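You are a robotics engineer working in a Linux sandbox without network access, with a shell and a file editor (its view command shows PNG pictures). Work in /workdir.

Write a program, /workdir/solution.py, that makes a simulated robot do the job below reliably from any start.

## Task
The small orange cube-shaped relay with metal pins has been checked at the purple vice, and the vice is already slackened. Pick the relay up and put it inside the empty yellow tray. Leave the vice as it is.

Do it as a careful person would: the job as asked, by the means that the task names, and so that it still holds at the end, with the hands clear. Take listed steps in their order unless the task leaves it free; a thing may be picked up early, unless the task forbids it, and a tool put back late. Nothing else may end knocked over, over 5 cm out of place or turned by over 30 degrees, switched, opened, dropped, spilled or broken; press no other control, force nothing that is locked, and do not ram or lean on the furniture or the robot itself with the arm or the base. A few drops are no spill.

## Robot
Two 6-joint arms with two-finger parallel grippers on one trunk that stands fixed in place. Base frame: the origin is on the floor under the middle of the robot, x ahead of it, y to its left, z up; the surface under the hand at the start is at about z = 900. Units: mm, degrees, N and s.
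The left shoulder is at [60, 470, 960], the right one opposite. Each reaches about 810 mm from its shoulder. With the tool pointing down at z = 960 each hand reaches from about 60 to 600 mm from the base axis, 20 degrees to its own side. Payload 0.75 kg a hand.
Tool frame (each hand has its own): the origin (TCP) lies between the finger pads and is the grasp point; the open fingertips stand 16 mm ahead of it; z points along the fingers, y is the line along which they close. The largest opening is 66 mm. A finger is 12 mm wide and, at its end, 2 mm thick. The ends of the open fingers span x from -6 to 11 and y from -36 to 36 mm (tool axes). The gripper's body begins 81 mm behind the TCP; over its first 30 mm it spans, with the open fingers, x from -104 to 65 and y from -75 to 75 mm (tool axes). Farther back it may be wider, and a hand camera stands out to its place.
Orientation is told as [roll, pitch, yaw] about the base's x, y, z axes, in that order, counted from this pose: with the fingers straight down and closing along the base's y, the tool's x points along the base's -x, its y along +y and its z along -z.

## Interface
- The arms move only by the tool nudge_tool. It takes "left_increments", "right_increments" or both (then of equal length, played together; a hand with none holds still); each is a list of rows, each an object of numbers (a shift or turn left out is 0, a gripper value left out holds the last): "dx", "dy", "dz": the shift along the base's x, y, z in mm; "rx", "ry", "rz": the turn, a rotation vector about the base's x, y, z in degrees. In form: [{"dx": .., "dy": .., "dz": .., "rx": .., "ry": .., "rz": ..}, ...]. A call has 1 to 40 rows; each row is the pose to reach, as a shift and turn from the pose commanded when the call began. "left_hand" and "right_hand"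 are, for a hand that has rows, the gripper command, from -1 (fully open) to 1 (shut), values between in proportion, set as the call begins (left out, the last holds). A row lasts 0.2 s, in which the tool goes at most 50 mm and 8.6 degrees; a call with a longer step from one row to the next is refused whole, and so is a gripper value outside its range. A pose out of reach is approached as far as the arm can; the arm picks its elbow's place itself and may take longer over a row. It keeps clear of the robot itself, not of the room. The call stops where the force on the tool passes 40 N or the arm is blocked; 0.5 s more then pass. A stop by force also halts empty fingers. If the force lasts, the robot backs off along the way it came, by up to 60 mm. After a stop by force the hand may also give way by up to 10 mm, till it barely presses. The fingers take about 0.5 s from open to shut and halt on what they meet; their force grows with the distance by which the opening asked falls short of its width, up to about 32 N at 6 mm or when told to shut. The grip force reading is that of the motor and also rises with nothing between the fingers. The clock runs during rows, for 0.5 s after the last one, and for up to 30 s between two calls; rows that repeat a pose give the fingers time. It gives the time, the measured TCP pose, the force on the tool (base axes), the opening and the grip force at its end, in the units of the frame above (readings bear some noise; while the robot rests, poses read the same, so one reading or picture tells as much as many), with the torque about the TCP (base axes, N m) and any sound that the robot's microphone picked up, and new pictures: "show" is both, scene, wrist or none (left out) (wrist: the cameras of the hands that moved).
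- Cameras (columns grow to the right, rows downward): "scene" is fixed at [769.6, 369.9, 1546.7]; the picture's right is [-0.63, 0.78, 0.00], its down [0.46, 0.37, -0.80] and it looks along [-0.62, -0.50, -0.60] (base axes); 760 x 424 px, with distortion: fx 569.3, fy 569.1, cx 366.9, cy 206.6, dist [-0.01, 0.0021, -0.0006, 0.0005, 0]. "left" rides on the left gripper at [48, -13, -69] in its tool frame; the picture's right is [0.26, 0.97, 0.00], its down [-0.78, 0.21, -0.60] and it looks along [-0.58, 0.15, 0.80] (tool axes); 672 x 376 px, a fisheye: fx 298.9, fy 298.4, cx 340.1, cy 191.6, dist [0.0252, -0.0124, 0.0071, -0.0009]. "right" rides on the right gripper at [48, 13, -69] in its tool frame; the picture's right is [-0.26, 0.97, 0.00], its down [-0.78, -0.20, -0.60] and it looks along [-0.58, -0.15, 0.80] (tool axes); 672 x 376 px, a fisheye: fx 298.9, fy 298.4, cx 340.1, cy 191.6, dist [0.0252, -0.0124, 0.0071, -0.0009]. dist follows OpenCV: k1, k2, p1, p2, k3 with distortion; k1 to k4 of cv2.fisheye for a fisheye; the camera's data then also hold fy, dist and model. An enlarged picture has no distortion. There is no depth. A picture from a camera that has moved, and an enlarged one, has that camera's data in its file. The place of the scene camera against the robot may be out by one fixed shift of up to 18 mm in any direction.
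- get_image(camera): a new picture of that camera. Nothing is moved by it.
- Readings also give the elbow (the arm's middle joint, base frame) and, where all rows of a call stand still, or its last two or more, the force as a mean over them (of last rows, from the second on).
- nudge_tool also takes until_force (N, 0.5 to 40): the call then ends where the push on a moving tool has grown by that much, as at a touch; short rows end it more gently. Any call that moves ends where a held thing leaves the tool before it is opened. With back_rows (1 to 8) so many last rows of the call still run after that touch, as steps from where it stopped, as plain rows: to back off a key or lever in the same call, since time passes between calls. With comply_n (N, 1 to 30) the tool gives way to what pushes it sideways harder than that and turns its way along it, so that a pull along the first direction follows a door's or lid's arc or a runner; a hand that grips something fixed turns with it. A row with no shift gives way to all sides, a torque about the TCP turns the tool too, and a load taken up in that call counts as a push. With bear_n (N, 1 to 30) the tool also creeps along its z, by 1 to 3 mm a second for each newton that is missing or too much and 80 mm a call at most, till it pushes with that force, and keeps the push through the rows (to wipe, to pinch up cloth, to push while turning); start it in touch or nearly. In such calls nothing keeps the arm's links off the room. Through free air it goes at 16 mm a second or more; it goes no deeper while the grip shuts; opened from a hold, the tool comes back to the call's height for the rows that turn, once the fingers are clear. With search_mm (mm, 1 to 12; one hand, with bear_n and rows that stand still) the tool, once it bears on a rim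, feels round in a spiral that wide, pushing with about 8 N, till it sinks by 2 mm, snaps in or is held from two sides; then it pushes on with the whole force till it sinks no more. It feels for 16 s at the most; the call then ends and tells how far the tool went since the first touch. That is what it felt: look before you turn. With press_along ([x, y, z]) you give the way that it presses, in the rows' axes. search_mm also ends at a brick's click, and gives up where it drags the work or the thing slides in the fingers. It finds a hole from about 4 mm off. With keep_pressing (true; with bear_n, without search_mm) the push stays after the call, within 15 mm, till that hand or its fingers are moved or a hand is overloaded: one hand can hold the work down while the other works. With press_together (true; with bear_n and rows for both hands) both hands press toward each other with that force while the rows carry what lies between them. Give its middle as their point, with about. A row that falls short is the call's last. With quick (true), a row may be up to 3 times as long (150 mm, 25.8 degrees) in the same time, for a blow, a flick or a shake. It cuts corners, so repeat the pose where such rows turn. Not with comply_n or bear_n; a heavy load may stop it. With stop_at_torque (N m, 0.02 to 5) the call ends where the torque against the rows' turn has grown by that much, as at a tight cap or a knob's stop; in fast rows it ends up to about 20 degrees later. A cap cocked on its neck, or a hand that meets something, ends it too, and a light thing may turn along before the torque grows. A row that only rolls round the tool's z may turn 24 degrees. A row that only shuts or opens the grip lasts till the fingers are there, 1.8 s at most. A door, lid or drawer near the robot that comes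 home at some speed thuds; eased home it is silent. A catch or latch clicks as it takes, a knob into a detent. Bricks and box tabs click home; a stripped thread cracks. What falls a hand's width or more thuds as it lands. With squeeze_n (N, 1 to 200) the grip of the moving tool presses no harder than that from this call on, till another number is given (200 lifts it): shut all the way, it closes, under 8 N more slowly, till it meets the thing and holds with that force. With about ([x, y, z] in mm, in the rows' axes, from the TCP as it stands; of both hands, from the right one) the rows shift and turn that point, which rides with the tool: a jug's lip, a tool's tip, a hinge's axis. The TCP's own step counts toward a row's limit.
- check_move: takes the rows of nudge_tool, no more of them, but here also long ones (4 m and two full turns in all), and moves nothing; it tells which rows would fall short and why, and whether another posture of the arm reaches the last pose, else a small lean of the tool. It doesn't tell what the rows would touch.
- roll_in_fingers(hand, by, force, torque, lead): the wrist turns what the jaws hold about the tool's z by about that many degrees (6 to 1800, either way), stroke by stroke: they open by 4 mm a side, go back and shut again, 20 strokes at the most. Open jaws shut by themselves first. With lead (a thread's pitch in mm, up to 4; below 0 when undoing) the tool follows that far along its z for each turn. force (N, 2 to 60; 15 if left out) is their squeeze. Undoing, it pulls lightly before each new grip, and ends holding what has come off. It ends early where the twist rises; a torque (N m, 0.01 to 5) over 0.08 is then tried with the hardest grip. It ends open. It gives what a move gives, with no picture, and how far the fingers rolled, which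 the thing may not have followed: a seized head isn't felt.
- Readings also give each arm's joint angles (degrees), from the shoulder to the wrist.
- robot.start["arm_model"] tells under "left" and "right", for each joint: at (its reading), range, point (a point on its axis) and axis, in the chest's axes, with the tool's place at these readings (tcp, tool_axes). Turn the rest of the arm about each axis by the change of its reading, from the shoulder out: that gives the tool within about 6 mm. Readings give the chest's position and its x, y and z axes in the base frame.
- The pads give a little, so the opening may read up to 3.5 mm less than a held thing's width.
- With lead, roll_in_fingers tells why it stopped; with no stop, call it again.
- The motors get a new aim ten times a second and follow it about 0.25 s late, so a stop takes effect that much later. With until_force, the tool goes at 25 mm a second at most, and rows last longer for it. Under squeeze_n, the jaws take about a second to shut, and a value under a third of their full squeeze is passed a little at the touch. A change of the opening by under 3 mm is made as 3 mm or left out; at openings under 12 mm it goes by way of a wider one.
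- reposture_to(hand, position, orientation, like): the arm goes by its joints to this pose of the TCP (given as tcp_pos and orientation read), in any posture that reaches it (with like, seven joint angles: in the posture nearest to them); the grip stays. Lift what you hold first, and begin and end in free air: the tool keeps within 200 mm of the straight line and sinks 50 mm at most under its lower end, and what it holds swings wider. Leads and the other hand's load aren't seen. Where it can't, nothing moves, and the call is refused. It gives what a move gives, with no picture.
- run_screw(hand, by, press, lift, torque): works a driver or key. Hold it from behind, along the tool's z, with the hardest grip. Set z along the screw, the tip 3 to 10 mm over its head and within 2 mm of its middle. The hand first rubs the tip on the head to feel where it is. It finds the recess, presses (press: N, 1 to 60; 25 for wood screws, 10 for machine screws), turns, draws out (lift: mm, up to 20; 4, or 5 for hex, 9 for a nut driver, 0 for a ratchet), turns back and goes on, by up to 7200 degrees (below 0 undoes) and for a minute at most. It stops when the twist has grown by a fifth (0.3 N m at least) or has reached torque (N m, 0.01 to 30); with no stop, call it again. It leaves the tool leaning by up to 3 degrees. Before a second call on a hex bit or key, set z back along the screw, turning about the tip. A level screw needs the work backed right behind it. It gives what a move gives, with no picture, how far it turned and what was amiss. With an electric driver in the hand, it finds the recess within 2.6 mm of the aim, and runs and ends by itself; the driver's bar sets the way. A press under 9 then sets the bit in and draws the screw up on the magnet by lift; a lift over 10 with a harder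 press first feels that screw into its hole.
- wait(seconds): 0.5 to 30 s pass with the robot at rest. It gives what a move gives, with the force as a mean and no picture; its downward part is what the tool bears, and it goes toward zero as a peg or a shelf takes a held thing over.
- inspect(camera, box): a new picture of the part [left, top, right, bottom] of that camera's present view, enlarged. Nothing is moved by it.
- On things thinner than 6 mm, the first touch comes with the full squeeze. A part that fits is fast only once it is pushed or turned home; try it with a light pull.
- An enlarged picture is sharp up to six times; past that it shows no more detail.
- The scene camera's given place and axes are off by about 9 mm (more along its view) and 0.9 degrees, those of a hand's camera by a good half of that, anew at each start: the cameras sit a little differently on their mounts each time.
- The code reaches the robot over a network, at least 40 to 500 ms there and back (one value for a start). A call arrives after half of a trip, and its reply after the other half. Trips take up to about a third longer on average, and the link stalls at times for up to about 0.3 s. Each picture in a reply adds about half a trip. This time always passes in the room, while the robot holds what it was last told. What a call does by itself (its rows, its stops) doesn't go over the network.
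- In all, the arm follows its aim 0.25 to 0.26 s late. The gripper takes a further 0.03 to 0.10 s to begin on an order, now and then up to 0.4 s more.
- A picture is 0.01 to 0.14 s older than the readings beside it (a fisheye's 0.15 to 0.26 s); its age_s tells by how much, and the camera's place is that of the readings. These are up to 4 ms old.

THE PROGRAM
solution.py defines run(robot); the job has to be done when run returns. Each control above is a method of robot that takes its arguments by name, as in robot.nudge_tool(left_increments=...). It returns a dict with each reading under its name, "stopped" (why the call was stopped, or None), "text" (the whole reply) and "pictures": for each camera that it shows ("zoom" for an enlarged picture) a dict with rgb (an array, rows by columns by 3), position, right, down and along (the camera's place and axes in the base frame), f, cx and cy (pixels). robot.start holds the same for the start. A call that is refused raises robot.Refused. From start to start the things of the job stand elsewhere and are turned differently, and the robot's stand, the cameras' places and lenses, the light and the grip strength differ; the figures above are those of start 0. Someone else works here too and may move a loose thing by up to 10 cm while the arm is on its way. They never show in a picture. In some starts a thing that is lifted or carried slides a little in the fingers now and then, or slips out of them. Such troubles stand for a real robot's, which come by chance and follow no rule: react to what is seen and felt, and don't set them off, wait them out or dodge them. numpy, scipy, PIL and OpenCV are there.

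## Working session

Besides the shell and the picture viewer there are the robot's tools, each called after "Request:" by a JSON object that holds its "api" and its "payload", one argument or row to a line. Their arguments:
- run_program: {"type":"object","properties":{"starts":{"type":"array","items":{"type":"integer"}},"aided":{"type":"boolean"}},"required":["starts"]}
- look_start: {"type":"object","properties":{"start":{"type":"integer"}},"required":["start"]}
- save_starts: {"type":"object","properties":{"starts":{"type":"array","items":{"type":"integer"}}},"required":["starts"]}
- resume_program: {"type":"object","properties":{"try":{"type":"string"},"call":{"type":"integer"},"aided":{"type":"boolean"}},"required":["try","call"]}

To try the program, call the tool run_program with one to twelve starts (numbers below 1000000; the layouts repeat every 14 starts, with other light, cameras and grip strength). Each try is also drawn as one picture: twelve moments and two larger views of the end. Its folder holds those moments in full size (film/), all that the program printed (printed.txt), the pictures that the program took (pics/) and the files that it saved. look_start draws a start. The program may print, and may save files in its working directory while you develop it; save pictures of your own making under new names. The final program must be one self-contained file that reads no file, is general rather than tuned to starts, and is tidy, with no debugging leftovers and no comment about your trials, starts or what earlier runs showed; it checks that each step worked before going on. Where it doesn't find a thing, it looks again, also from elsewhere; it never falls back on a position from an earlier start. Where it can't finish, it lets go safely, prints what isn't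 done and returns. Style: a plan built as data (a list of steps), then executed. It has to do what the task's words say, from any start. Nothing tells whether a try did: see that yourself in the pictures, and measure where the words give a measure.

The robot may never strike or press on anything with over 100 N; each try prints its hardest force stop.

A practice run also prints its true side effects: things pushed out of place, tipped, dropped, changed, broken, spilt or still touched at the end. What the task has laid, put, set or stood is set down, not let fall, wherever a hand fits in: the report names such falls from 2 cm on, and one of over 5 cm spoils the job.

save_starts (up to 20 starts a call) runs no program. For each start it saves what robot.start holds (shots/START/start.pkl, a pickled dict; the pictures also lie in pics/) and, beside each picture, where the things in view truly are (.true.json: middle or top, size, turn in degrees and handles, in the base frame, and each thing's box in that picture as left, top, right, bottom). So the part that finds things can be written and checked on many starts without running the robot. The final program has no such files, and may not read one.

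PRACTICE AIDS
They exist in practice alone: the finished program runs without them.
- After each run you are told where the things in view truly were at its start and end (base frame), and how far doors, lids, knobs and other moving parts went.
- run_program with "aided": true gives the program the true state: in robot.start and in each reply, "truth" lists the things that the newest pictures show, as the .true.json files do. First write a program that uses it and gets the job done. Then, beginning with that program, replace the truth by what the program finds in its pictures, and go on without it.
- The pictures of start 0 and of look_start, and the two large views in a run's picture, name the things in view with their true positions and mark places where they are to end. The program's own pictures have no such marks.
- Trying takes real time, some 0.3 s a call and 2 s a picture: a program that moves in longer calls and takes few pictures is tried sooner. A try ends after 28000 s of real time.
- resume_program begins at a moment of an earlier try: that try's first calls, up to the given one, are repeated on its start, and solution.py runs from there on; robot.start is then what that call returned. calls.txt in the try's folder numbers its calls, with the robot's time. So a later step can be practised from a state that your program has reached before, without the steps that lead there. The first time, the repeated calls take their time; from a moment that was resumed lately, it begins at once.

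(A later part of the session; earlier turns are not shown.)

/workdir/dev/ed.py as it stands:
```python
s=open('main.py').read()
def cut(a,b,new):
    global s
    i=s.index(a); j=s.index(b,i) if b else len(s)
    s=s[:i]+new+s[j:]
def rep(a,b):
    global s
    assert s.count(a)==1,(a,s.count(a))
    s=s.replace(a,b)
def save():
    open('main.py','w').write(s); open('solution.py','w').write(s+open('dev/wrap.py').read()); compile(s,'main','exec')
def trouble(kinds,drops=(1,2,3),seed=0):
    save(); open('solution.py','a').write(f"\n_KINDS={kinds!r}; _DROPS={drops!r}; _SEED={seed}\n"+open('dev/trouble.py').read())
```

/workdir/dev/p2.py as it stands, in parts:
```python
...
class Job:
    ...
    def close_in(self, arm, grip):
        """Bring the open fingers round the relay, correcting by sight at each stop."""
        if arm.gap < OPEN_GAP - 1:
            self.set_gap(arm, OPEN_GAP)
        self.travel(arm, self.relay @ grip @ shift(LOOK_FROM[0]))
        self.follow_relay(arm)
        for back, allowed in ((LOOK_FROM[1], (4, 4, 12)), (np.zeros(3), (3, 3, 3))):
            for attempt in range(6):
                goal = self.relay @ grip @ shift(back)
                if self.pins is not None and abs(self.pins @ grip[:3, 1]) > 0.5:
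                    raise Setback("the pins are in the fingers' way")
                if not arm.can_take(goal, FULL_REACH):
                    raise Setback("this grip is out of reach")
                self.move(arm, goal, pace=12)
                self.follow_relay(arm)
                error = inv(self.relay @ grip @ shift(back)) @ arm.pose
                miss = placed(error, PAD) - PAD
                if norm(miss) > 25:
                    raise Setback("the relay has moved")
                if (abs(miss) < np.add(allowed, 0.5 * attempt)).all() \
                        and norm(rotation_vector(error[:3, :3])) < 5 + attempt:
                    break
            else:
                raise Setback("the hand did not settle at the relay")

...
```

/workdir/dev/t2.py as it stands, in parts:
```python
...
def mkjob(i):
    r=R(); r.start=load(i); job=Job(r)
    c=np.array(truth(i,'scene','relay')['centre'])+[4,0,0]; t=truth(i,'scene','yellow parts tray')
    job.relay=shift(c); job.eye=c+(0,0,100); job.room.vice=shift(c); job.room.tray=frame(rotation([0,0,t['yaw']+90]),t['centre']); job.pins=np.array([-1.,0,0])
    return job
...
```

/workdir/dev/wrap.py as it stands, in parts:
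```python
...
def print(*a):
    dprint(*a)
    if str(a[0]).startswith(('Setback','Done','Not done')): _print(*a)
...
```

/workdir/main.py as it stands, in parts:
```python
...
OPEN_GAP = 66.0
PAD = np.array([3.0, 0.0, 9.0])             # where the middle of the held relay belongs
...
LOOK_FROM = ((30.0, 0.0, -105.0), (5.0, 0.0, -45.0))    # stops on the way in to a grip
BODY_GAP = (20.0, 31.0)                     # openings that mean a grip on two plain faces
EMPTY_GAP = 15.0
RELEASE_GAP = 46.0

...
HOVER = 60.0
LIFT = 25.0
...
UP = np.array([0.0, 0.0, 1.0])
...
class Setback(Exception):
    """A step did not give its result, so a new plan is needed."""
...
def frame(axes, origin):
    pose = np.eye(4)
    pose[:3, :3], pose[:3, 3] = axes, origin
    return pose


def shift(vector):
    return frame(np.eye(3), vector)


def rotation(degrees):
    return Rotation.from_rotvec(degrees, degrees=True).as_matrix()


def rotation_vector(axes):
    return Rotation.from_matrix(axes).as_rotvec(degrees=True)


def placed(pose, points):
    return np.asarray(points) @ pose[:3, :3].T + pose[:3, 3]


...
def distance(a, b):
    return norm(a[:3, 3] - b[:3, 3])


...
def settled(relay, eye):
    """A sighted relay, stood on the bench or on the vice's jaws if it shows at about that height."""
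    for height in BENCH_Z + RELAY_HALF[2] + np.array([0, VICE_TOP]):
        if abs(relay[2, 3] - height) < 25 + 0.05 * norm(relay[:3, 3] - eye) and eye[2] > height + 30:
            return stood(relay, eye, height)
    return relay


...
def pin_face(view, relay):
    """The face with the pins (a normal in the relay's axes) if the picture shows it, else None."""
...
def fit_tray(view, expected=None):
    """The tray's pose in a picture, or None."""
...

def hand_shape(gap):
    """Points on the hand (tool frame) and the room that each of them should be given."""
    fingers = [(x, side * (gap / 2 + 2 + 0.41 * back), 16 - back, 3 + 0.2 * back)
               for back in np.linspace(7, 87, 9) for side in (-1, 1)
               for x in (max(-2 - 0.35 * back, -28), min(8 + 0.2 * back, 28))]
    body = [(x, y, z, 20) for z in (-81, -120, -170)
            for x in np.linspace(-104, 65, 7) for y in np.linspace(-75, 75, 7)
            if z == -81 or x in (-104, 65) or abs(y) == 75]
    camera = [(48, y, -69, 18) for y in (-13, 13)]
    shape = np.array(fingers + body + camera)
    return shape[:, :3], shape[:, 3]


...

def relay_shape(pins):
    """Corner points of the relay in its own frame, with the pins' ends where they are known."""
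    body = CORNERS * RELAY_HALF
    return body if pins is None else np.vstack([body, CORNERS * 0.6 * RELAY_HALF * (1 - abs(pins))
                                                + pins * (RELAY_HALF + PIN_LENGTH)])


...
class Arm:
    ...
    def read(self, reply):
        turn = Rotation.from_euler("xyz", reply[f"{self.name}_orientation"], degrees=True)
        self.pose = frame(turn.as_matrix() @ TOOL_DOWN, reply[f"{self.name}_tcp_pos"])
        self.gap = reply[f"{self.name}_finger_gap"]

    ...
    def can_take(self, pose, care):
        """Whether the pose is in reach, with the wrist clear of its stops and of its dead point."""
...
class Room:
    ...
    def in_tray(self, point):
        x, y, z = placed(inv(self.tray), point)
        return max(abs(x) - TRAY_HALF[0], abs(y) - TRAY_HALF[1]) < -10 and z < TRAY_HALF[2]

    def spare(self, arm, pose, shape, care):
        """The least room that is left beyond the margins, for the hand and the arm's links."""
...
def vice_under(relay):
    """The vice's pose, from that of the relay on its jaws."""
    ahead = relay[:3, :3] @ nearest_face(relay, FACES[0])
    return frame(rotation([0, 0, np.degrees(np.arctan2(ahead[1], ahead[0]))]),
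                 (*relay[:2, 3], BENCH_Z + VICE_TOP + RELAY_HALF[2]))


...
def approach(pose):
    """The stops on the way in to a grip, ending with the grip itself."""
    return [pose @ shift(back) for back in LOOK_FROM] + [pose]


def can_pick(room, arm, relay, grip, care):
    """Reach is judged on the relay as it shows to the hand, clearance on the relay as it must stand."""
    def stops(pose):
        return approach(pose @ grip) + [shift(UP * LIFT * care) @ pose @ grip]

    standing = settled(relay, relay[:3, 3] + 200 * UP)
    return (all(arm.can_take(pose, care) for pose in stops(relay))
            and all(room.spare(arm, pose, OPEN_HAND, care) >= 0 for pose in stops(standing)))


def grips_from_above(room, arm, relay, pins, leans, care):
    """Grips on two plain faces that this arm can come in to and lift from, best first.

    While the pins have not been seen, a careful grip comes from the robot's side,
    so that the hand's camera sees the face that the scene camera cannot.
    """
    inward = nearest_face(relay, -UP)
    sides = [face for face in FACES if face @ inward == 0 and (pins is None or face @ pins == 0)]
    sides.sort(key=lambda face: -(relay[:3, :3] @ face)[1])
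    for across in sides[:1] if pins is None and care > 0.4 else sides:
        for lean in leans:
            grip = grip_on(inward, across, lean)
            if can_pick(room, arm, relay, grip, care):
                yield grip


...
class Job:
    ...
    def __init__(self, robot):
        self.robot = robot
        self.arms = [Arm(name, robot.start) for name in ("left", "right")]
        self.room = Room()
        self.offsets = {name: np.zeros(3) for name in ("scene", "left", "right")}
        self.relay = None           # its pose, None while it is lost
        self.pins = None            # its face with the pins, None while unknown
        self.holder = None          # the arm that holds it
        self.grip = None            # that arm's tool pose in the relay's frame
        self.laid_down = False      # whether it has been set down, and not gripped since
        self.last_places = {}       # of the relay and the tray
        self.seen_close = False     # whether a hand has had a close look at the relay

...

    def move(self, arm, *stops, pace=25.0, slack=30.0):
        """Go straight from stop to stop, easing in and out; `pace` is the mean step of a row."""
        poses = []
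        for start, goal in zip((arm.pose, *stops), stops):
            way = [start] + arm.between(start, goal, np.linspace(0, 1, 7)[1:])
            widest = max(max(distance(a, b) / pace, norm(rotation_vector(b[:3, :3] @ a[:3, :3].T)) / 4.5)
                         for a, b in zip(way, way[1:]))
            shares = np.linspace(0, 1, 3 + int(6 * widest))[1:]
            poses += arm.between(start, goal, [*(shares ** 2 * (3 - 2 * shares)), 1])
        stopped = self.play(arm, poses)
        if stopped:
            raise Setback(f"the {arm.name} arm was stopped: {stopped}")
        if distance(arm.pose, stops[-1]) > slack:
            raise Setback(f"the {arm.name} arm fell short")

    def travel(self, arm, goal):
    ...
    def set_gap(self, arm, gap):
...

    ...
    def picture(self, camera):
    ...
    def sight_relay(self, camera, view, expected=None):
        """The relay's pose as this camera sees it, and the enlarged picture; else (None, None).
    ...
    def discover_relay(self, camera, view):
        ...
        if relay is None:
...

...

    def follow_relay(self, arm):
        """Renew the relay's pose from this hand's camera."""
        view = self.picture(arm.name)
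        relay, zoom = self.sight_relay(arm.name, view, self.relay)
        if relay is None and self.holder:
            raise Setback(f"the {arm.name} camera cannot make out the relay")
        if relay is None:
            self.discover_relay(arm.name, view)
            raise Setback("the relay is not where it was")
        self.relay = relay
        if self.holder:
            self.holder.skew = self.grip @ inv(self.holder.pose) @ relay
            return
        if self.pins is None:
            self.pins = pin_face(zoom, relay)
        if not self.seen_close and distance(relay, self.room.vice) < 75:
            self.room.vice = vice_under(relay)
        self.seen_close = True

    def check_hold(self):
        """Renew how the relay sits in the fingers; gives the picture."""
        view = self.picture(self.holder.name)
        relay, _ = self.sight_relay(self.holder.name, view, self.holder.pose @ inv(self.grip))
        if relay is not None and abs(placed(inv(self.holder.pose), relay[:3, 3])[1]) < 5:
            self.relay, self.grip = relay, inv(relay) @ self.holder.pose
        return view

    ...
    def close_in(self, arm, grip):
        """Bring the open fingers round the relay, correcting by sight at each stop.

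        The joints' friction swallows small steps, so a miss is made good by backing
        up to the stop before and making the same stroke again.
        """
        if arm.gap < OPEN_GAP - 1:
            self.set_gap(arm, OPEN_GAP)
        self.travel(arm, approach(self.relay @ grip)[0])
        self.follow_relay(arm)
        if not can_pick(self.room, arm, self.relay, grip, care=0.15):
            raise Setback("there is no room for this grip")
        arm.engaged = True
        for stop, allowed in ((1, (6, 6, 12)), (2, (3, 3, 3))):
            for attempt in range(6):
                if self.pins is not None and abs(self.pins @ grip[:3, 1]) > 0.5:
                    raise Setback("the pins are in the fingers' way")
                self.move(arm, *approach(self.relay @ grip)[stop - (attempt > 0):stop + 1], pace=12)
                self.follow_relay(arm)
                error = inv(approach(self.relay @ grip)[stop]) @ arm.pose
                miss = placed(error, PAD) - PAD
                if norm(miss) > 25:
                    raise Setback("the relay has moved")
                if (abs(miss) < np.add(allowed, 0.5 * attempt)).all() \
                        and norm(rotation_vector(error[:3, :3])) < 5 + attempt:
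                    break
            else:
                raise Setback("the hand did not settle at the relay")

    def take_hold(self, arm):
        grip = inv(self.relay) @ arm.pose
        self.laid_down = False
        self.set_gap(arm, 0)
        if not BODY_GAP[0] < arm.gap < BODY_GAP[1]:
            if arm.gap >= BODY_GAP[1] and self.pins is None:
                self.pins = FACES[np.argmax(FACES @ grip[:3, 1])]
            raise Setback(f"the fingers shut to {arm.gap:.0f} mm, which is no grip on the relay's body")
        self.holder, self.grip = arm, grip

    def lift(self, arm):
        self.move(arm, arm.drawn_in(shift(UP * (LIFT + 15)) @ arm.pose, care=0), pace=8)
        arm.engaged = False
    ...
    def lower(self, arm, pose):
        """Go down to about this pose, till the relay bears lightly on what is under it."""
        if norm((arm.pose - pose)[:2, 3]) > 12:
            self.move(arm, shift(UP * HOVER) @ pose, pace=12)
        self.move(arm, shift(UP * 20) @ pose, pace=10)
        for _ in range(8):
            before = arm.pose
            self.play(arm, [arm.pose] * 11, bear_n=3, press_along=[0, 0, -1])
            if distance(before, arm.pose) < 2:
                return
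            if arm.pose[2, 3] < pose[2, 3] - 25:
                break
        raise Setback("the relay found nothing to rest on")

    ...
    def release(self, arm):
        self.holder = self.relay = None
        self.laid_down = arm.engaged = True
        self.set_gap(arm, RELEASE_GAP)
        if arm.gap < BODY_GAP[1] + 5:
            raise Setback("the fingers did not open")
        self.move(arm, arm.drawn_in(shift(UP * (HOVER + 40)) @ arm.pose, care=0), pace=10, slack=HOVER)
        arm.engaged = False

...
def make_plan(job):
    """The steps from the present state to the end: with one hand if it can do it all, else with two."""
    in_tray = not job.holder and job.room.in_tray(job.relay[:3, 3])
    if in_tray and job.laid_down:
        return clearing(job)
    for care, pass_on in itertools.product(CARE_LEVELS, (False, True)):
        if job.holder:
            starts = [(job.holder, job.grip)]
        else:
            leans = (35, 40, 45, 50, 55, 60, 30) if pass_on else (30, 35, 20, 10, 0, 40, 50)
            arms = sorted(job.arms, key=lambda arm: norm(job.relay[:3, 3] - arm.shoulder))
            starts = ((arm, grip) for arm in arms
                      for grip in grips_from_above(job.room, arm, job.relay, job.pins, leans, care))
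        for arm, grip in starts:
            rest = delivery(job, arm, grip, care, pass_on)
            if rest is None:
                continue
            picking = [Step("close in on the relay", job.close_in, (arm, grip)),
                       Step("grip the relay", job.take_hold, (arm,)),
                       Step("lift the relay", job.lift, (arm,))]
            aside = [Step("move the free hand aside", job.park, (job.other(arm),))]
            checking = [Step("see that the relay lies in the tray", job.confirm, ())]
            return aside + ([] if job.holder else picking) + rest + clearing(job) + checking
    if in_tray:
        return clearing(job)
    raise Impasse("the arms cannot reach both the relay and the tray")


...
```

View /workdir/runs/012_start8/film.png

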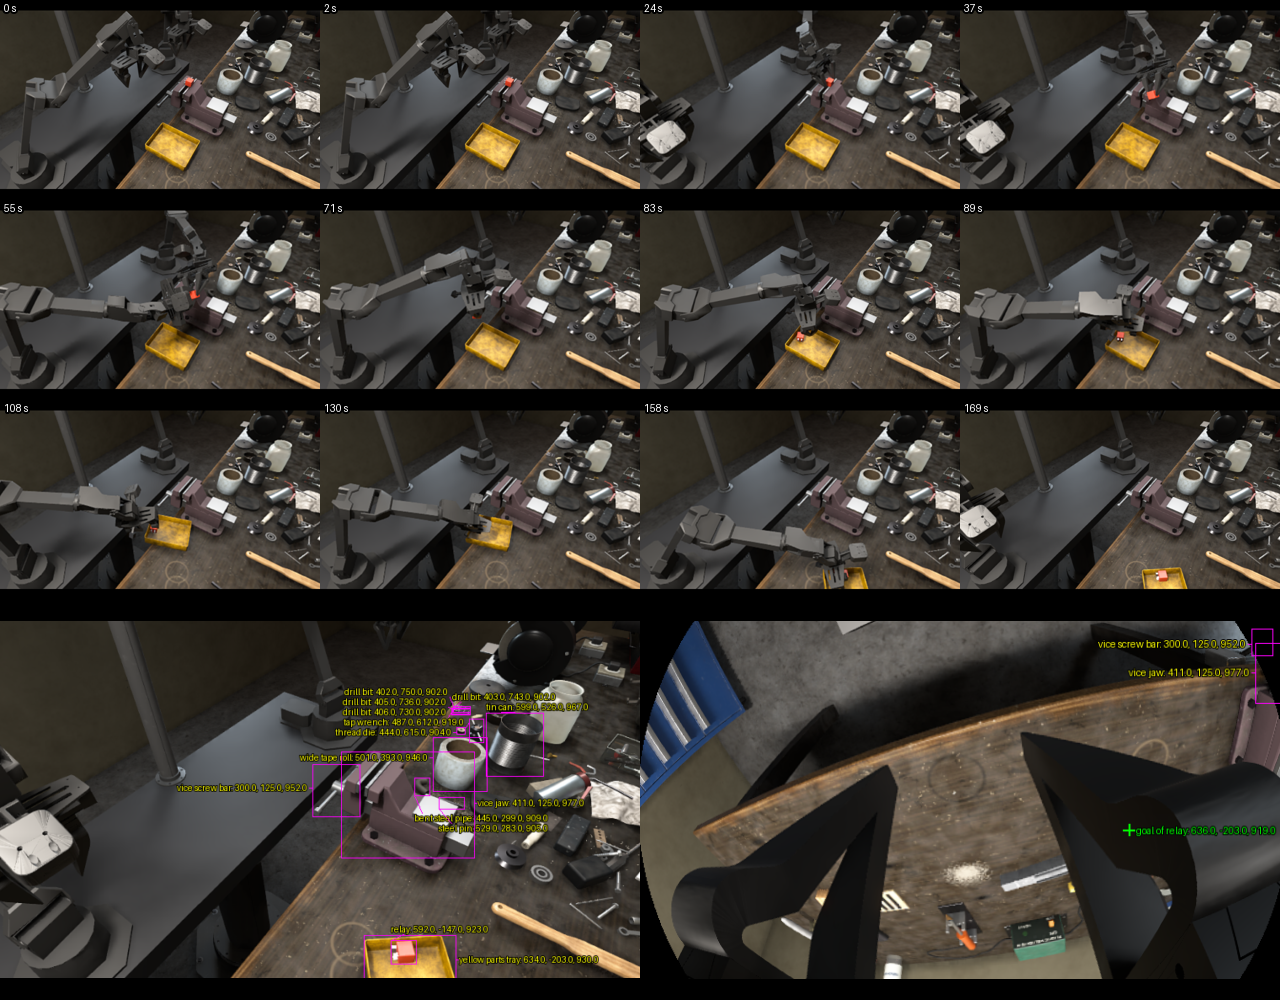

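```bash
cd /workdir && python3 - <<'E'
exec(open('dev/ed.py').read())
rep("BODY_GAP = (20.0, 31.0) ","BODY_GAP = (21.0, 29.0) ")
rep("RELEASE_GAP = 46.0","NARROW_GAP = 46.0                           # the opening for letting go, and for tight places")
s=s.replace("RELEASE_GAP","NARROW_GAP")
cut("def hand_shape(gap):","def relay_shape(",'''def hand_shape(*gaps):
    """Points on the hand (tool frame) at these openings, and the room that each should be given."""
    fingers = [(x, side * (gap / 2 + 2 + 0.41 * back), 16 - back, 3 + 0.2 * back)
               for gap in gaps for back in np.linspace(7, 87, 9) for side in (-1, 1)
               for x in (max(-2 - 0.35 * back, -28), min(8 + 0.2 * back, 28))]
    body = [(x, y, z, 20) for z in (-81, -120, -170)
            for x in np.linspace(-104, 65, 7) for y in np.linspace(-75, 75, 7)
            if z == -81 or x in (-104, 65) or abs(y) == 75]
    camera = [(48, y, -69, 18) for y in (-13, 13)]
    shape = np.array(fingers + body + camera)
    return shape[:, :3], shape[:, 3]


OPEN_HAND = hand_shape(OPEN_GAP)
NARROW_HAND = hand_shape(NARROW_GAP)
CLOSING_HAND = {gap: hand_shape(*np.arange(gap, BODY_GAP[0], -6)) for gap in (OPEN_GAP, NARROW_GAP)}


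''')
cut("def can_pick(","def grips_from_above(",'''def pick_stops(relay, grip, care):
    return approach(relay @ grip) + [shift(UP * LIFT * care) @ relay @ grip]


def pick_room(room, arm, relay, grip, gap, care):
    """The room to spare in picking the relay up; it is judged on the relay as it must stand."""
    standing = settled(relay, relay[:3, 3] + 200 * UP)
    return min(room.spare(arm, pose, CLOSING_HAND[gap], care) for pose in pick_stops(standing, grip, care))


def can_pick(room, arm, relay, grip, care):
    return (all(arm.can_take(pose, care) for pose in pick_stops(relay, grip, care))
            and pick_room(room, arm, relay, grip, NARROW_GAP, care) >= 0)


''')
rep("def move(self, arm, *stops, pace=25.0, slack=30.0):","def move(self, arm, *stops, pace=25.0):")
rep("stops[-1]) > slack:","stops[-1]) > 50:")
rep("pace=10, slack=HOVER)","pace=10)")
cut("    def follow_relay(","    def check_hold(",'''    def follow_relay(self, arm):
        """Renew the relay's pose from this hand's camera, and that of whatever lies close to it."""
        view = self.picture(arm.name)
        relay, zoom = self.sight_relay(arm.name, view, self.relay)
        if relay is None and self.holder:
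            raise Setback(f"the {arm.name} camera cannot make out the relay")
        if relay is None:
            self.discover_relay(arm.name, view)
            raise Setback("the relay is not where it was")
        self.relay = relay
        if self.holder:
            self.holder.skew = self.grip @ inv(self.holder.pose) @ relay
            return
        if self.pins is None:
            self.pins = pin_face(zoom, relay)
        if not self.seen_close and distance(relay, self.room.vice) < 75:
            self.room.vice = vice_under(relay)
        self.seen_close = True
        tray = fit_tray(view, self.room.tray) if distance(relay, self.room.tray) < 170 else None
        if tray is not None:
            self.room.tray = shift((relay - settled(relay, view.eye))[:3, 3] * (1, 1, 0)) @ tray

''')
cut("        if arm.gap < OPEN_GAP - 1:\n            self.set_gap(arm, OPEN_GAP)\n        self.travel","    def take_hold(",'''        if arm.gap < OPEN_GAP - 1:
            self.set_gap(arm, OPEN_GAP)
        self.travel(arm, approach(self.relay @ grip)[0])
        self.follow_relay(arm)
        if not can_pick(self.room, arm, self.relay, grip, care=0.2):
            raise Setback("there is no room for this grip")
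        wide, narrow = (pick_room(self.room, arm, self.relay, grip, gap, 1) for gap in (OPEN_GAP, NARROW_GAP))
        if wide < min(narrow - 0.5, 5):
            self.set_gap(arm, NARROW_GAP)
        arm.engaged = True
        self.tries += 1
        self.stroke(arm, grip, 1, (6, 6, 12))
        self.stroke(arm, grip, 2, (3, 3, 3))

    def stroke(self, arm, grip, stop, allowed):
        """Go on to this stop of the approach, to within `allowed` along the tool's axes.

        The joints' friction swallows small steps, so a miss is made good by backing
        up to the stop before and making the same stroke again.
        """
        for attempt in range(5):
            if self.pins is not None and abs(self.pins @ grip[:3, 1]) > 0.5:
                raise Setback("the pins are in the fingers' way")
            before = self.relay
            self.move(arm, *approach(before @ grip)[stop - (attempt > 0):stop + 1], pace=12)
            self.follow_relay(arm)
            if distance(before, self.relay) > 15:
                raise Setback("the relay has moved")
            error = inv(approach(self.relay @ grip)[stop]) @ arm.pose
            if ((abs(placed(error, PAD) - PAD) < np.add(allowed, 0.7 * attempt)).all()
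                    and norm(rotation_vector(error[:3, :3])) < 5 + attempt):
                return
        raise Setback("the hand did not settle at the relay")

''')
rep('''        """Bring the open fingers round the relay, correcting by sight at each stop.

        The joints' friction swallows small steps, so a miss is made good by backing
        up to the stop before and making the same stroke again.
        """
''','''        """Bring the open fingers round the relay, correcting by sight at each stop."""
''')
rep('''        self.seen_close = False ''','''        self.tries = 0              # how often the fingers have gone for it since the last grip
        self.seen_close = False ''')
rep("        self.holder, self.grip = arm, grip\n","        self.holder, self.grip, self.tries = arm, grip, 0\n")
rep("if arm.gap >= BODY_GAP[1] and self.pins is None:","if arm.gap > BODY_GAP[1] + 2 and self.pins is None:")
rep("    if in_tray and job.laid_down:","    if in_tray and (job.laid_down or job.tries >= 2):")
save()
E
cat > dev/t8.py <<'E'
import sys; sys.path.insert(0,'dev')
import t2
from t2 import *
from collections import Counter
from multiprocessing import Pool
def one(a):
    i,k=a; rng=np.random.default_rng(1000*i+k); job=mkjob(i); v=job.relay[:3,3]; t=job.room.tray[:3,3]
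    while True:
        p=v+(t-v)*rng.uniform(0,1)+rng.normal(size=3)*55; p[2]=913
        if p[0]>v[0]-5 and job.room.gaps(p[None]+[0,0,2.])[0]>14.9: break
    R=rotation([0,0,rng.uniform(0,360)])@rotation([0,[0,0,0,0,90][rng.integers(5)],0])
    job.relay=frame(R,p); it=job.room.in_tray(p)
    if NOPINS: job.pins=np.zeros(3)
    try: plan=t2.make_plan(job); ok=len(plan)>2
    except Impasse: ok=False
    return i,it,ok
NOPINS=len(sys.argv)>2
if __name__=='__main__':
    t0=time.time()
    with Pool() as P: r=P.map(one,[(i,k) for i in range(14) for k in range(int(sys.argv[1]))])
    print(Counter((it,ok) for i,it,ok in r), [sum(ok for j,it,ok in r if j==i) for i in range(14)], time.time()-t0)
E
nproc; python3 dev/t8.py 20; python3 dev/t8.py 20 x
```

```text
2
Counter({(np.False_, False): 104, (np.False_, True): 76, (np.True_, False): 51, (np.True_, True): 49}) [9, 7, 15, 2, 10, 14, 9, 3, 5, 9, 13, 13, 7, 9] 11.631081342697144
Counter({(np.False_, True): 102, (np.False_, False): 78, (np.True_, True): 67, (np.True_, False): 33}) [14, 9, 19, 5, 12, 16, 14, 4, 9, 13, 17, 15, 7, 15] 14.246600866317749
```

Request:
{"api": "run_program", "payload": {
  "starts": [100,101,102,103,104,105,106,107,108,109,110,111]
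}}

```text
start 100: the program ran to its end; ended at 58 s after 35 calls; force stops 0; side effects: none; picture: runs/013_start100/film.png
truly, at the start (base frame, mm): relay middle [282.0, 230.0, 1064.0], turned -90.0 degrees; yellow parts tray middle [366.0, -98.0, 918.0], turned -9.0 degrees; vice jaw middle [311.0, 225.0, 977.0], slid to 12.0 (shut 0.0, open 80.0); vice screw bar middle [200.0, 225.0, 952.0], turned to 720.0 degrees (shut 0.0, open 200.0); long screw middle [345.0, 357.0, 903.0], turned -32.0 degrees; bent steel pipe middle [345.0, 399.0, 909.0], turned -90.0 degrees; plastic plug middle [428.0, 349.0, 903.0], turned -90.0 degrees; steel pin middle [429.0, 383.0, 905.0], turned 7.0 degrees; wide tape roll middle [401.0, 493.0, 946.0], turned -90.0 degrees; small pulley middle [595.0, 290.0, 910.0], turned -90.0 degrees; rubber pad middle [524.0, 426.0, 908.0], turned -72.0 degrees; cracked cart bracket middle [630.0, -299.0, 919.0], turned -82.0 degrees
truly, at the end (base frame, mm): relay middle [358.0, -89.0, 917.0], turned -130.0 degrees; yellow parts tray middle [366.0, -97.0, 918.0], turned -9.0 degrees; wide tape roll middle [401.0, 493.0, 946.0], turned -90.0 degrees; bent steel pipe middle [345.0, 399.0, 909.0], turned -90.0 degrees; vice jaw middle [311.0, 225.0, 977.0], slid to 12.0 (shut 0.0, open 80.0); long screw middle [345.0, 357.0, 903.0], turned -32.0 degrees; vice screw bar middle [200.0, 225.0, 952.0], turned to 720.0 degrees (shut 0.0, open 200.0); steel pin middle [429.0, 383.0, 905.0], turned 7.0 degrees; plastic plug middle [428.0, 349.0, 903.0], turned -90.0 degrees; cracked cart bracket middle [630.0, -299.0, 919.0], turned -82.0 degrees
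truly, parts that move: vice jaw slides from 0 (shut) to 80 (open) mm: 12 at the start, 12 to 12 on the way, 12 at the end; vice screw bar turns from 0 (shut) to 200 (open) degrees: 720 at the start, 720 to 720 on the way, 720 at the end
Done: the relay lies in the yellow tray.

start 101: the program ran to its end; ended at 86 s after 54 calls; force stops 0; side effects: none; picture: runs/013_start101/film.png
truly, at the start (base frame, mm): relay middle [432.0, 180.0, 1064.0], turned -90.0 degrees; yellow parts tray middle [532.0, -30.0, 918.0], turned 138.0 degrees; vice screw bar middle [350.0, 175.0, 952.0], turned to 720.0 degrees (shut 0.0, open 200.0); vice jaw middle [461.0, 175.0, 977.0], slid to 12.0 (shut 0.0, open 80.0); long screw middle [495.0, 307.0, 903.0], turned -32.0 degrees; bent steel pipe middle [495.0, 349.0, 909.0], turned -90.0 degrees; plastic plug middle [578.0, 299.0, 903.0], turned -90.0 degrees
truly, at the end (base frame, mm): relay middle [498.0, -56.0, 922.0], turned -135.0 degrees; yellow parts tray middle [532.0, -30.0, 918.0], turned 137.0 degrees; vice screw bar middle [350.0, 175.0, 952.0], turned to 720.0 degrees (shut 0.0, open 200.0); bent steel pipe middle [495.0, 349.0, 909.0], turned -90.0 degrees; wide tape roll middle [551.0, 443.0, 946.0], turned -90.0 degrees; vice jaw middle [461.0, 175.0, 977.0], slid to 12.0 (shut 0.0, open 80.0); thread die middle [494.0, 665.0, 904.0], turned -90.0 degrees
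truly, parts that move: vice screw bar turns from 0 (shut) to 200 (open) degrees: 720 at the start, 720 to 720 on the way, 720 at the end; vice jaw slides from 0 (shut) to 80 (open) mm: 12 at the start, 12 to 12 on the way, 12 at the end
Done: the relay lies in the yellow tray.

start 102: the program ran to its end; ended at 114 s after 61 calls; force stops 0; side effects: none; picture: runs/013_start102/film.png
truly, at the start (base frame, mm): relay middle [482.0, 30.0, 1064.0], turned -90.0 degrees; yellow parts tray middle [595.0, -257.0, 918.0], turned -65.0 degrees; vice screw bar middle [400.0, 25.0, 952.0], turned to 720.0 degrees (shut 0.0, open 200.0); thread die middle [544.0, 515.0, 904.0], turned -90.0 degrees; vice jaw middle [511.0, 25.0, 977.0], slid to 12.0 (shut 0.0, open 80.0); drill bit middle [506.0, 630.0, 902.0], turned 6.0 degrees; drill bit middle [504.0, 636.0, 902.0], turned 6.0 degrees; drill bit middle [503.0, 643.0, 902.0], turned 6.0 degrees; drill bit middle [502.0, 650.0, 902.0], turned 6.0 degrees; tap wrench middle [587.0, 512.0, 919.0], turned -60.0 degrees; drill bit middle [501.0, 656.0, 902.0], turned 6.0 degrees; drill bit middle [500.0, 663.0, 902.0], turned 6.0 degrees; drill bit middle [498.0, 669.0, 902.0], turned 6.0 degrees; plastic offcut middle [560.0, 631.0, 902.0], turned -122.0 degrees; wide tape roll middle [601.0, 293.0, 946.0], turned -90.0 degrees; bent steel pipe middle [545.0, 199.0, 909.0], turned -90.0 degrees
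truly, at the end (base frame, mm): relay middle [585.0, -260.0, 922.0], turned -163.0 degrees; yellow parts tray middle [595.0, -257.0, 918.0], turned -65.0 degrees; thread die middle [544.0, 515.0, 904.0], turned -90.0 degrees; drill bit middle [506.0, 630.0, 902.0], turned 6.0 degrees; drill bit middle [504.0, 636.0, 902.0], turned 6.0 degrees; drill bit middle [503.0, 643.0, 902.0], turned 6.0 degrees; drill bit middle [502.0, 650.0, 902.0], turned 6.0 degrees
truly, parts that move: vice screw bar turns from 0 (shut) to 200 (open) degrees: 720 at the start, 720 to 720 on the way, 720 at the end; vice jaw slides from 0 (shut) to 80 (open) mm: 12 at the start, 12 to 12 on the way, 12 at the end
Setback: there is no room for this grip
Done: the relay lies in the yellow tray.

start 103: the program ran to its end; ended at 58 s after 36 calls; force stops 0; side effects: none; picture: runs/013_start103/film.png
truly, at the start (base frame, mm): relay middle [382.0, 630.0, 1064.0], turned -90.0 degrees; yellow parts tray middle [477.0, 342.0, 918.0], turned -82.0 degrees; vice screw bar middle [300.0, 625.0, 952.0], turned to 720.0 degrees (shut 0.0, open 200.0); vice jaw middle [411.0, 625.0, 977.0], slid to 12.0 (shut 0.0, open 80.0)
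truly, at the end (base frame, mm): relay middle [460.0, 331.0, 917.0], turned -112.0 degrees; yellow parts tray middle [477.0, 342.0, 918.0], turned -82.0 degrees; vice screw bar middle [300.0, 625.0, 952.0], turned to 720.0 degrees (shut 0.0, open 200.0); vice jaw middle [411.0, 625.0, 977.0], slid to 12.0 (shut 0.0, open 80.0)
truly, parts that move: vice screw bar turns from 0 (shut) to 200 (open) degrees: 720 at the start, 720 to 720 on the way, 720 at the end; vice jaw slides from 0 (shut) to 80 (open) mm: 12 at the start, 12 to 12 on the way, 12 at the end
Done: the relay lies in the yellow tray.

start 104: the program ran to its end; ended at 127 s after 79 calls; force stops 0; side effects: none; picture: runs/013_start104/film.png
truly, at the start (base frame, mm): relay middle [232.0, 80.0, 1064.0], turned -90.0 degrees; yellow parts tray middle [352.0, -130.0, 918.0], turned -172.0 degrees; vice jaw middle [261.0, 75.0, 977.0], slid to 12.0 (shut 0.0, open 80.0); vice screw bar middle [150.0, 75.0, 952.0], turned to 720.0 degrees (shut 0.0, open 200.0); long screw middle [295.0, 207.0, 903.0], turned -32.0 degrees; bent steel pipe middle [295.0, 249.0, 909.0], turned -90.0 degrees; plastic plug middle [378.0, 199.0, 903.0], turned -90.0 degrees; steel pin middle [379.0, 233.0, 905.0], turned 7.0 degrees; wide tape roll middle [351.0, 343.0, 946.0], turned -90.0 degrees; centre punch middle [548.0, -200.0, 906.0], turned -10.0 degrees; rubber pad middle [474.0, 276.0, 908.0], turned -72.0 degrees; small pulley middle [545.0, 140.0, 910.0], turned -90.0 degrees; burred long bolt middle [580.0, -260.0, 906.0], turned 5.0 degrees; plastic pipe stub middle [576.0, 228.0, 910.0], turned -106.0 degrees; ball bearing middle [610.0, 128.0, 906.0], turned -90.0 degrees
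truly, at the end (base frame, mm): relay middle [348.0, -124.0, 922.0], turned -128.0 degrees; yellow parts tray middle [352.0, -130.0, 918.0], turned -172.0 degrees; wide tape roll middle [351.0, 343.0, 946.0], turned -90.0 degrees; tin can middle [449.0, 476.0, 967.0], turned -90.0 degrees; thread die middle [294.0, 565.0, 904.0], turned -90.0 degrees; bent steel pipe middle [295.0, 249.0, 909.0], turned -90.0 degrees; long screw middle [295.0, 207.0, 903.0], turned -32.0 degrees; steel pin middle [379.0, 233.0, 905.0], turned 7.0 degrees; rubber pad middle [474.0, 276.0, 908.0], turned -72.0 degrees; plastic plug middle [378.0, 199.0, 903.0], turned -90.0 degrees; cracked cart bracket middle [580.0, -449.0, 919.0], turned -82.0 degrees; vice jaw middle [261.0, 75.0, 977.0], slid to 12.0 (shut 0.0, open 80.0)
truly, parts that move: vice jaw slides from 0 (shut) to 80 (open) mm: 12 at the start, 12 to 12 on the way, 12 at the end; vice screw bar turns from 0 (shut) to 200 (open) degrees: 720 at the start, 720 to 720 on the way, 720 at the end
Setback: the relay slipped out of the fingers
Done: the relay lies in the yellow tray.

start 105: the program ran to its end; ended at 93 s after 50 calls; force stops 0; side effects: none; picture: runs/013_start105/film.png
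truly, at the start (base frame, mm): relay middle [482.0, 130.0, 1064.0], turned -90.0 degrees; yellow parts tray middle [556.0, -90.0, 918.0], turned 20.0 degrees; vice screw bar middle [400.0, 125.0, 952.0], turned to 720.0 degrees (shut 0.0, open 200.0); drill bit middle [506.0, 730.0, 902.0], turned 6.0 degrees; drill bit middle [505.0, 736.0, 902.0], turned 6.0 degrees; drill bit middle [503.0, 743.0, 902.0], turned 6.0 degrees; drill bit middle [502.0, 750.0, 902.0], turned 6.0 degrees; drill bit middle [501.0, 756.0, 902.0], turned 6.0 degrees; drill bit middle [500.0, 763.0, 902.0], turned 6.0 degrees; drill bit middle [499.0, 769.0, 902.0], turned 6.0 degrees; vice jaw middle [511.0, 125.0, 977.0], slid to 12.0 (shut 0.0, open 80.0); thread die middle [544.0, 615.0, 904.0], turned -90.0 degrees; plastic offcut middle [560.0, 731.0, 902.0], turned -122.0 degrees; tap wrench middle [587.0, 612.0, 919.0], turned -60.0 degrees; hex nut middle [611.0, 748.0, 909.0], turned 17.0 degrees
truly, at the end (base frame, mm): relay middle [551.0, -136.0, 922.0], turned -166.0 degrees; yellow parts tray middle [556.0, -90.0, 918.0], turned 20.0 degrees; vice screw bar middle [400.0, 125.0, 952.0], turned to 720.0 degrees (shut 0.0, open 200.0); wide tape roll middle [601.0, 393.0, 946.0], turned -90.0 degrees; bent steel pipe middle [545.0, 299.0, 909.0], turned -90.0 degrees
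truly, parts that move: vice screw bar turns from 0 (shut) to 200 (open) degrees: 720 at the start, 720 to 720 on the way, 720 at the end; vice jaw slides from 0 (shut) to 80 (open) mm: 12 at the start, 12 to 12 on the way, 12 at the end
Done: the relay lies in the yellow tray.

start 106: the program ran to its end; ended at 95 s after 58 calls; force stops 0; side effects: none; picture: runs/013_start106/film.png
truly, at the start (base frame, mm): relay middle [382.0, 130.0, 1064.0], turned -90.0 degrees; yellow parts tray middle [444.0, -93.0, 918.0], turned 91.0 degrees; vice screw bar middle [300.0, 125.0, 952.0], turned to 720.0 degrees (shut 0.0, open 200.0); vice jaw middle [411.0, 125.0, 977.0], slid to 12.0 (shut 0.0, open 80.0); long screw middle [445.0, 257.0, 903.0], turned -32.0 degrees; bent steel pipe middle [445.0, 299.0, 909.0], turned -90.0 degrees; plastic plug middle [528.0, 249.0, 903.0], turned -90.0 degrees; steel pin middle [529.0, 283.0, 905.0], turned 7.0 degrees; wide tape roll middle [501.0, 393.0, 946.0], turned -90.0 degrees
truly, at the end (base frame, mm): relay middle [446.0, -93.0, 922.0], turned -140.0 degrees; yellow parts tray middle [444.0, -93.0, 918.0], turned 92.0 degrees; wide tape roll middle [501.0, 393.0, 946.0], turned -90.0 degrees; bent steel pipe middle [445.0, 299.0, 909.0], turned -90.0 degrees; long screw middle [445.0, 257.0, 903.0], turned -32.0 degrees; vice screw bar middle [300.0, 125.0, 952.0], turned to 720.0 degrees (shut 0.0, open 200.0); vice jaw middle [411.0, 125.0, 977.0], slid to 12.0 (shut 0.0, open 80.0); steel pin middle [529.0, 283.0, 905.0], turned 7.0 degrees
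truly, parts that move: vice screw bar turns from 0 (shut) to 200 (open) degrees: 720 at the start, 720 to 720 on the way, 720 at the end; vice jaw slides from 0 (shut) to 80 (open) mm: 12 at the start, 12 to 12 on the way, 12 at the end
Done: the relay lies in the yellow tray.

start 107: the program ran to its end; ended at 56 s after 33 calls; force stops 0; side effects: none; picture: runs/013_start107/film.png
truly, at the start (base frame, mm): relay middle [432.0, 580.0, 1064.0], turned -90.0 degrees; yellow parts tray middle [514.0, 390.0, 918.0], turned 19.0 degrees; vice screw bar middle [350.0, 575.0, 952.0], turned to 720.0 degrees (shut 0.0, open 200.0); vice jaw middle [461.0, 575.0, 977.0], slid to 12.0 (shut 0.0, open 80.0)
truly, at the end (base frame, mm): relay middle [500.0, 386.0, 917.0], turned -99.0 degrees; yellow parts tray middle [514.0, 390.0, 918.0], turned 20.0 degrees; vice screw bar middle [350.0, 575.0, 952.0], turned to 720.0 degrees (shut 0.0, open 200.0); vice jaw middle [461.0, 575.0, 977.0], slid to 12.0 (shut 0.0, open 80.0)
truly, parts that move: vice screw bar turns from 0 (shut) to 200 (open) degrees: 720 at the start, 720 to 720 on the way, 720 at the end; vice jaw slides from 0 (shut) to 80 (open) mm: 12 at the start, 12 to 12 on the way, 12 at the end
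Done: the relay lies in the yellow tray.

start 108: the program ran to its end; ended at 65 s after 37 calls; force stops 0; side effects: none; picture: runs/013_start108/film.png
truly, at the start (base frame, mm): relay middle [332.0, 180.0, 1064.0], turned -90.0 degrees; yellow parts tray middle [427.0, -122.0, 918.0], turned 55.0 degrees; vice screw bar middle [250.0, 175.0, 952.0], turned to 720.0 degrees (shut 0.0, open 200.0); vice jaw middle [361.0, 175.0, 977.0], slid to 12.0 (shut 0.0, open 80.0); bent steel pipe middle [395.0, 349.0, 909.0], turned -90.0 degrees; plastic plug middle [478.0, 299.0, 903.0], turned -90.0 degrees; steel pin middle [479.0, 333.0, 905.0], turned 7.0 degrees; wide tape roll middle [451.0, 443.0, 946.0], turned -90.0 degrees
truly, at the end (base frame, mm): relay middle [400.0, -66.0, 917.0], turned -126.0 degrees; yellow parts tray middle [432.0, -114.0, 918.0], turned 54.0 degrees; wide tape roll middle [451.0, 443.0, 946.0], turned -90.0 degrees; bent steel pipe middle [395.0, 349.0, 909.0], turned -90.0 degrees; long screw middle [395.0, 307.0, 903.0], turned -32.0 degrees; vice screw bar middle [250.0, 175.0, 952.0], turned to 720.0 degrees (shut 0.0, open 200.0); vice jaw middle [361.0, 175.0, 977.0], slid to 12.0 (shut 0.0, open 80.0); steel pin middle [479.0, 333.0, 905.0], turned 7.0 degrees; plastic plug middle [478.0, 299.0, 903.0], turned -90.0 degrees; rubber pad middle [574.0, 376.0, 908.0], turned -72.0 degrees
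truly, parts that move: vice screw bar turns from 0 (shut) to 200 (open) degrees: 720 at the start, 720 to 720 on the way, 720 at the end; vice jaw slides from 0 (shut) to 80 (open) mm: 12 at the start, 12 to 12 on the way, 12 at the end
Done: the relay lies in the yellow tray.

start 109: the program ran to its end; ended at 89 s after 55 calls; force stops 0; side effects: none; picture: runs/013_start109/film.png
truly, at the start (base frame, mm): relay middle [332.0, 180.0, 1064.0], turned -90.0 degrees; yellow parts tray middle [452.0, -132.0, 918.0], turned -45.0 degrees; vice jaw middle [361.0, 175.0, 977.0], slid to 12.0 (shut 0.0, open 80.0); vice screw bar middle [250.0, 175.0, 952.0], turned to 720.0 degrees (shut 0.0, open 200.0); bent steel pipe middle [395.0, 349.0, 909.0], turned -90.0 degrees; steel pin middle [479.0, 333.0, 905.0], turned 7.0 degrees; wide tape roll middle [451.0, 443.0, 946.0], turned -90.0 degrees
truly, at the end (base frame, mm): relay middle [460.0, -127.0, 922.0], turned -140.0 degrees; yellow parts tray middle [452.0, -132.0, 918.0], turned -45.0 degrees; vice screw bar middle [250.0, 175.0, 952.0], turned to 720.0 degrees (shut 0.0, open 200.0); vice jaw middle [361.0, 175.0, 977.0], slid to 12.0 (shut 0.0, open 80.0)
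truly, parts that move: vice jaw slides from 0 (shut) to 80 (open) mm: 12 at the start, 12 to 12 on the way, 12 at the end; vice screw bar turns from 0 (shut) to 200 (open) degrees: 720 at the start, 720 to 720 on the way, 720 at the end
Done: the relay lies in the yellow tray.

start 110: the program ran to its end; ended at 100 s after 53 calls; force stops 0; side effects: none; picture: runs/013_start110/film.png
truly, at the start (base frame, mm): relay middle [482.0, 130.0, 1064.0], turned -90.0 degrees; yellow parts tray middle [592.0, -157.0, 918.0], turned 130.0 degrees; drill bit middle [506.0, 730.0, 902.0], turned 6.0 degrees; drill bit middle [505.0, 736.0, 902.0], turned 6.0 degrees; drill bit middle [503.0, 743.0, 902.0], turned 6.0 degrees; drill bit middle [502.0, 750.0, 902.0], turned 6.0 degrees; drill bit middle [501.0, 756.0, 902.0], turned 6.0 degrees; drill bit middle [500.0, 763.0, 902.0], turned 6.0 degrees; drill bit middle [499.0, 769.0, 902.0], turned 6.0 degrees; vice screw bar middle [400.0, 125.0, 952.0], turned to 720.0 degrees (shut 0.0, open 200.0); thread die middle [544.0, 615.0, 904.0], turned -90.0 degrees; plastic offcut middle [560.0, 731.0, 902.0], turned -122.0 degrees; tap wrench middle [587.0, 612.0, 919.0], turned -60.0 degrees; vice jaw middle [511.0, 125.0, 977.0], slid to 12.0 (shut 0.0, open 80.0); hex nut middle [611.0, 748.0, 909.0], turned 17.0 degrees; shallow tin middle [620.0, 756.0, 915.0], turned -90.0 degrees
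truly, at the end (base frame, mm): relay middle [565.0, -153.0, 922.0], turned -150.0 degrees; yellow parts tray middle [592.0, -157.0, 918.0], turned 130.0 degrees; vice screw bar middle [400.0, 125.0, 952.0], turned to 720.0 degrees (shut 0.0, open 200.0); wide tape roll middle [601.0, 393.0, 946.0], turned -90.0 degrees; bent steel pipe middle [545.0, 299.0, 909.0], turned -90.0 degrees
truly, parts that move: vice screw bar turns from 0 (shut) to 200 (open) degrees: 720 at the start, 720 to 720 on the way, 720 at the end; vice jaw slides from 0 (shut) to 80 (open) mm: 12 at the start, 12 to 12 on the way, 12 at the end
Done: the relay lies in the yellow tray.

start 111: the program ran to its end; ended at 92 s after 53 calls; force stops 0; side effects: none; picture: runs/013_start111/film.png
truly, at the start (base frame, mm): relay middle [332.0, 80.0, 1064.0], turned -90.0 degrees; yellow parts tray middle [415.0, -231.0, 918.0], turned -174.0 degrees; wide tape roll middle [451.0, 343.0, 946.0], turned -90.0 degrees; thread die middle [394.0, 565.0, 904.0], turned -90.0 degrees; tap wrench middle [437.0, 562.0, 919.0], turned -60.0 degrees; tin can middle [549.0, 476.0, 967.0], turned -90.0 degrees; vice jaw middle [361.0, 75.0, 977.0], slid to 12.0 (shut 0.0, open 80.0); vice screw bar middle [250.0, 75.0, 952.0], turned to 720.0 degrees (shut 0.0, open 200.0); drill bit middle [356.0, 680.0, 902.0], turned 6.0 degrees; drill bit middle [354.0, 686.0, 902.0], turned 6.0 degrees; bent steel pipe middle [395.0, 249.0, 909.0], turned -90.0 degrees; drill bit middle [353.0, 693.0, 902.0], turned 6.0 degrees; drill bit middle [352.0, 700.0, 902.0], turned 6.0 degrees; drill bit middle [351.0, 706.0, 902.0], turned 6.0 degrees; drill bit middle [350.0, 713.0,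 902.0], turned 6.0 degrees; drill bit middle [348.0, 719.0, 902.0], turned 6.0 degrees
truly, at the end (base frame, mm): relay middle [404.0, -225.0, 922.0], turned -143.0 degrees; yellow parts tray middle [415.0, -231.0, 918.0], turned -174.0 degrees; wide tape roll middle [451.0, 343.0, 946.0], turned -90.0 degrees; bent steel pipe middle [395.0, 249.0, 909.0], turned -90.0 degrees; long screw middle [395.0, 207.0, 903.0], turned -32.0 degrees; steel pin middle [479.0, 233.0, 905.0], turned 7.0 degrees; vice screw bar middle [250.0, 75.0, 952.0], turned to 720.0 degrees (shut 0.0, open 200.0); vice jaw middle [361.0, 75.0, 977.0], slid to 12.0 (shut 0.0, open 80.0); plastic plug middle [478.0, 199.0, 903.0], turned -90.0 degrees
truly, parts that move: vice jaw slides from 0 (shut) to 80 (open) mm: 12 at the start, 12 to 12 on the way, 12 at the end; vice screw bar turns from 0 (shut) to 200 (open) degrees: 720 at the start, 720 to 720 on the way, 720 at the end
Done: the relay lies in the yellow tray.
```

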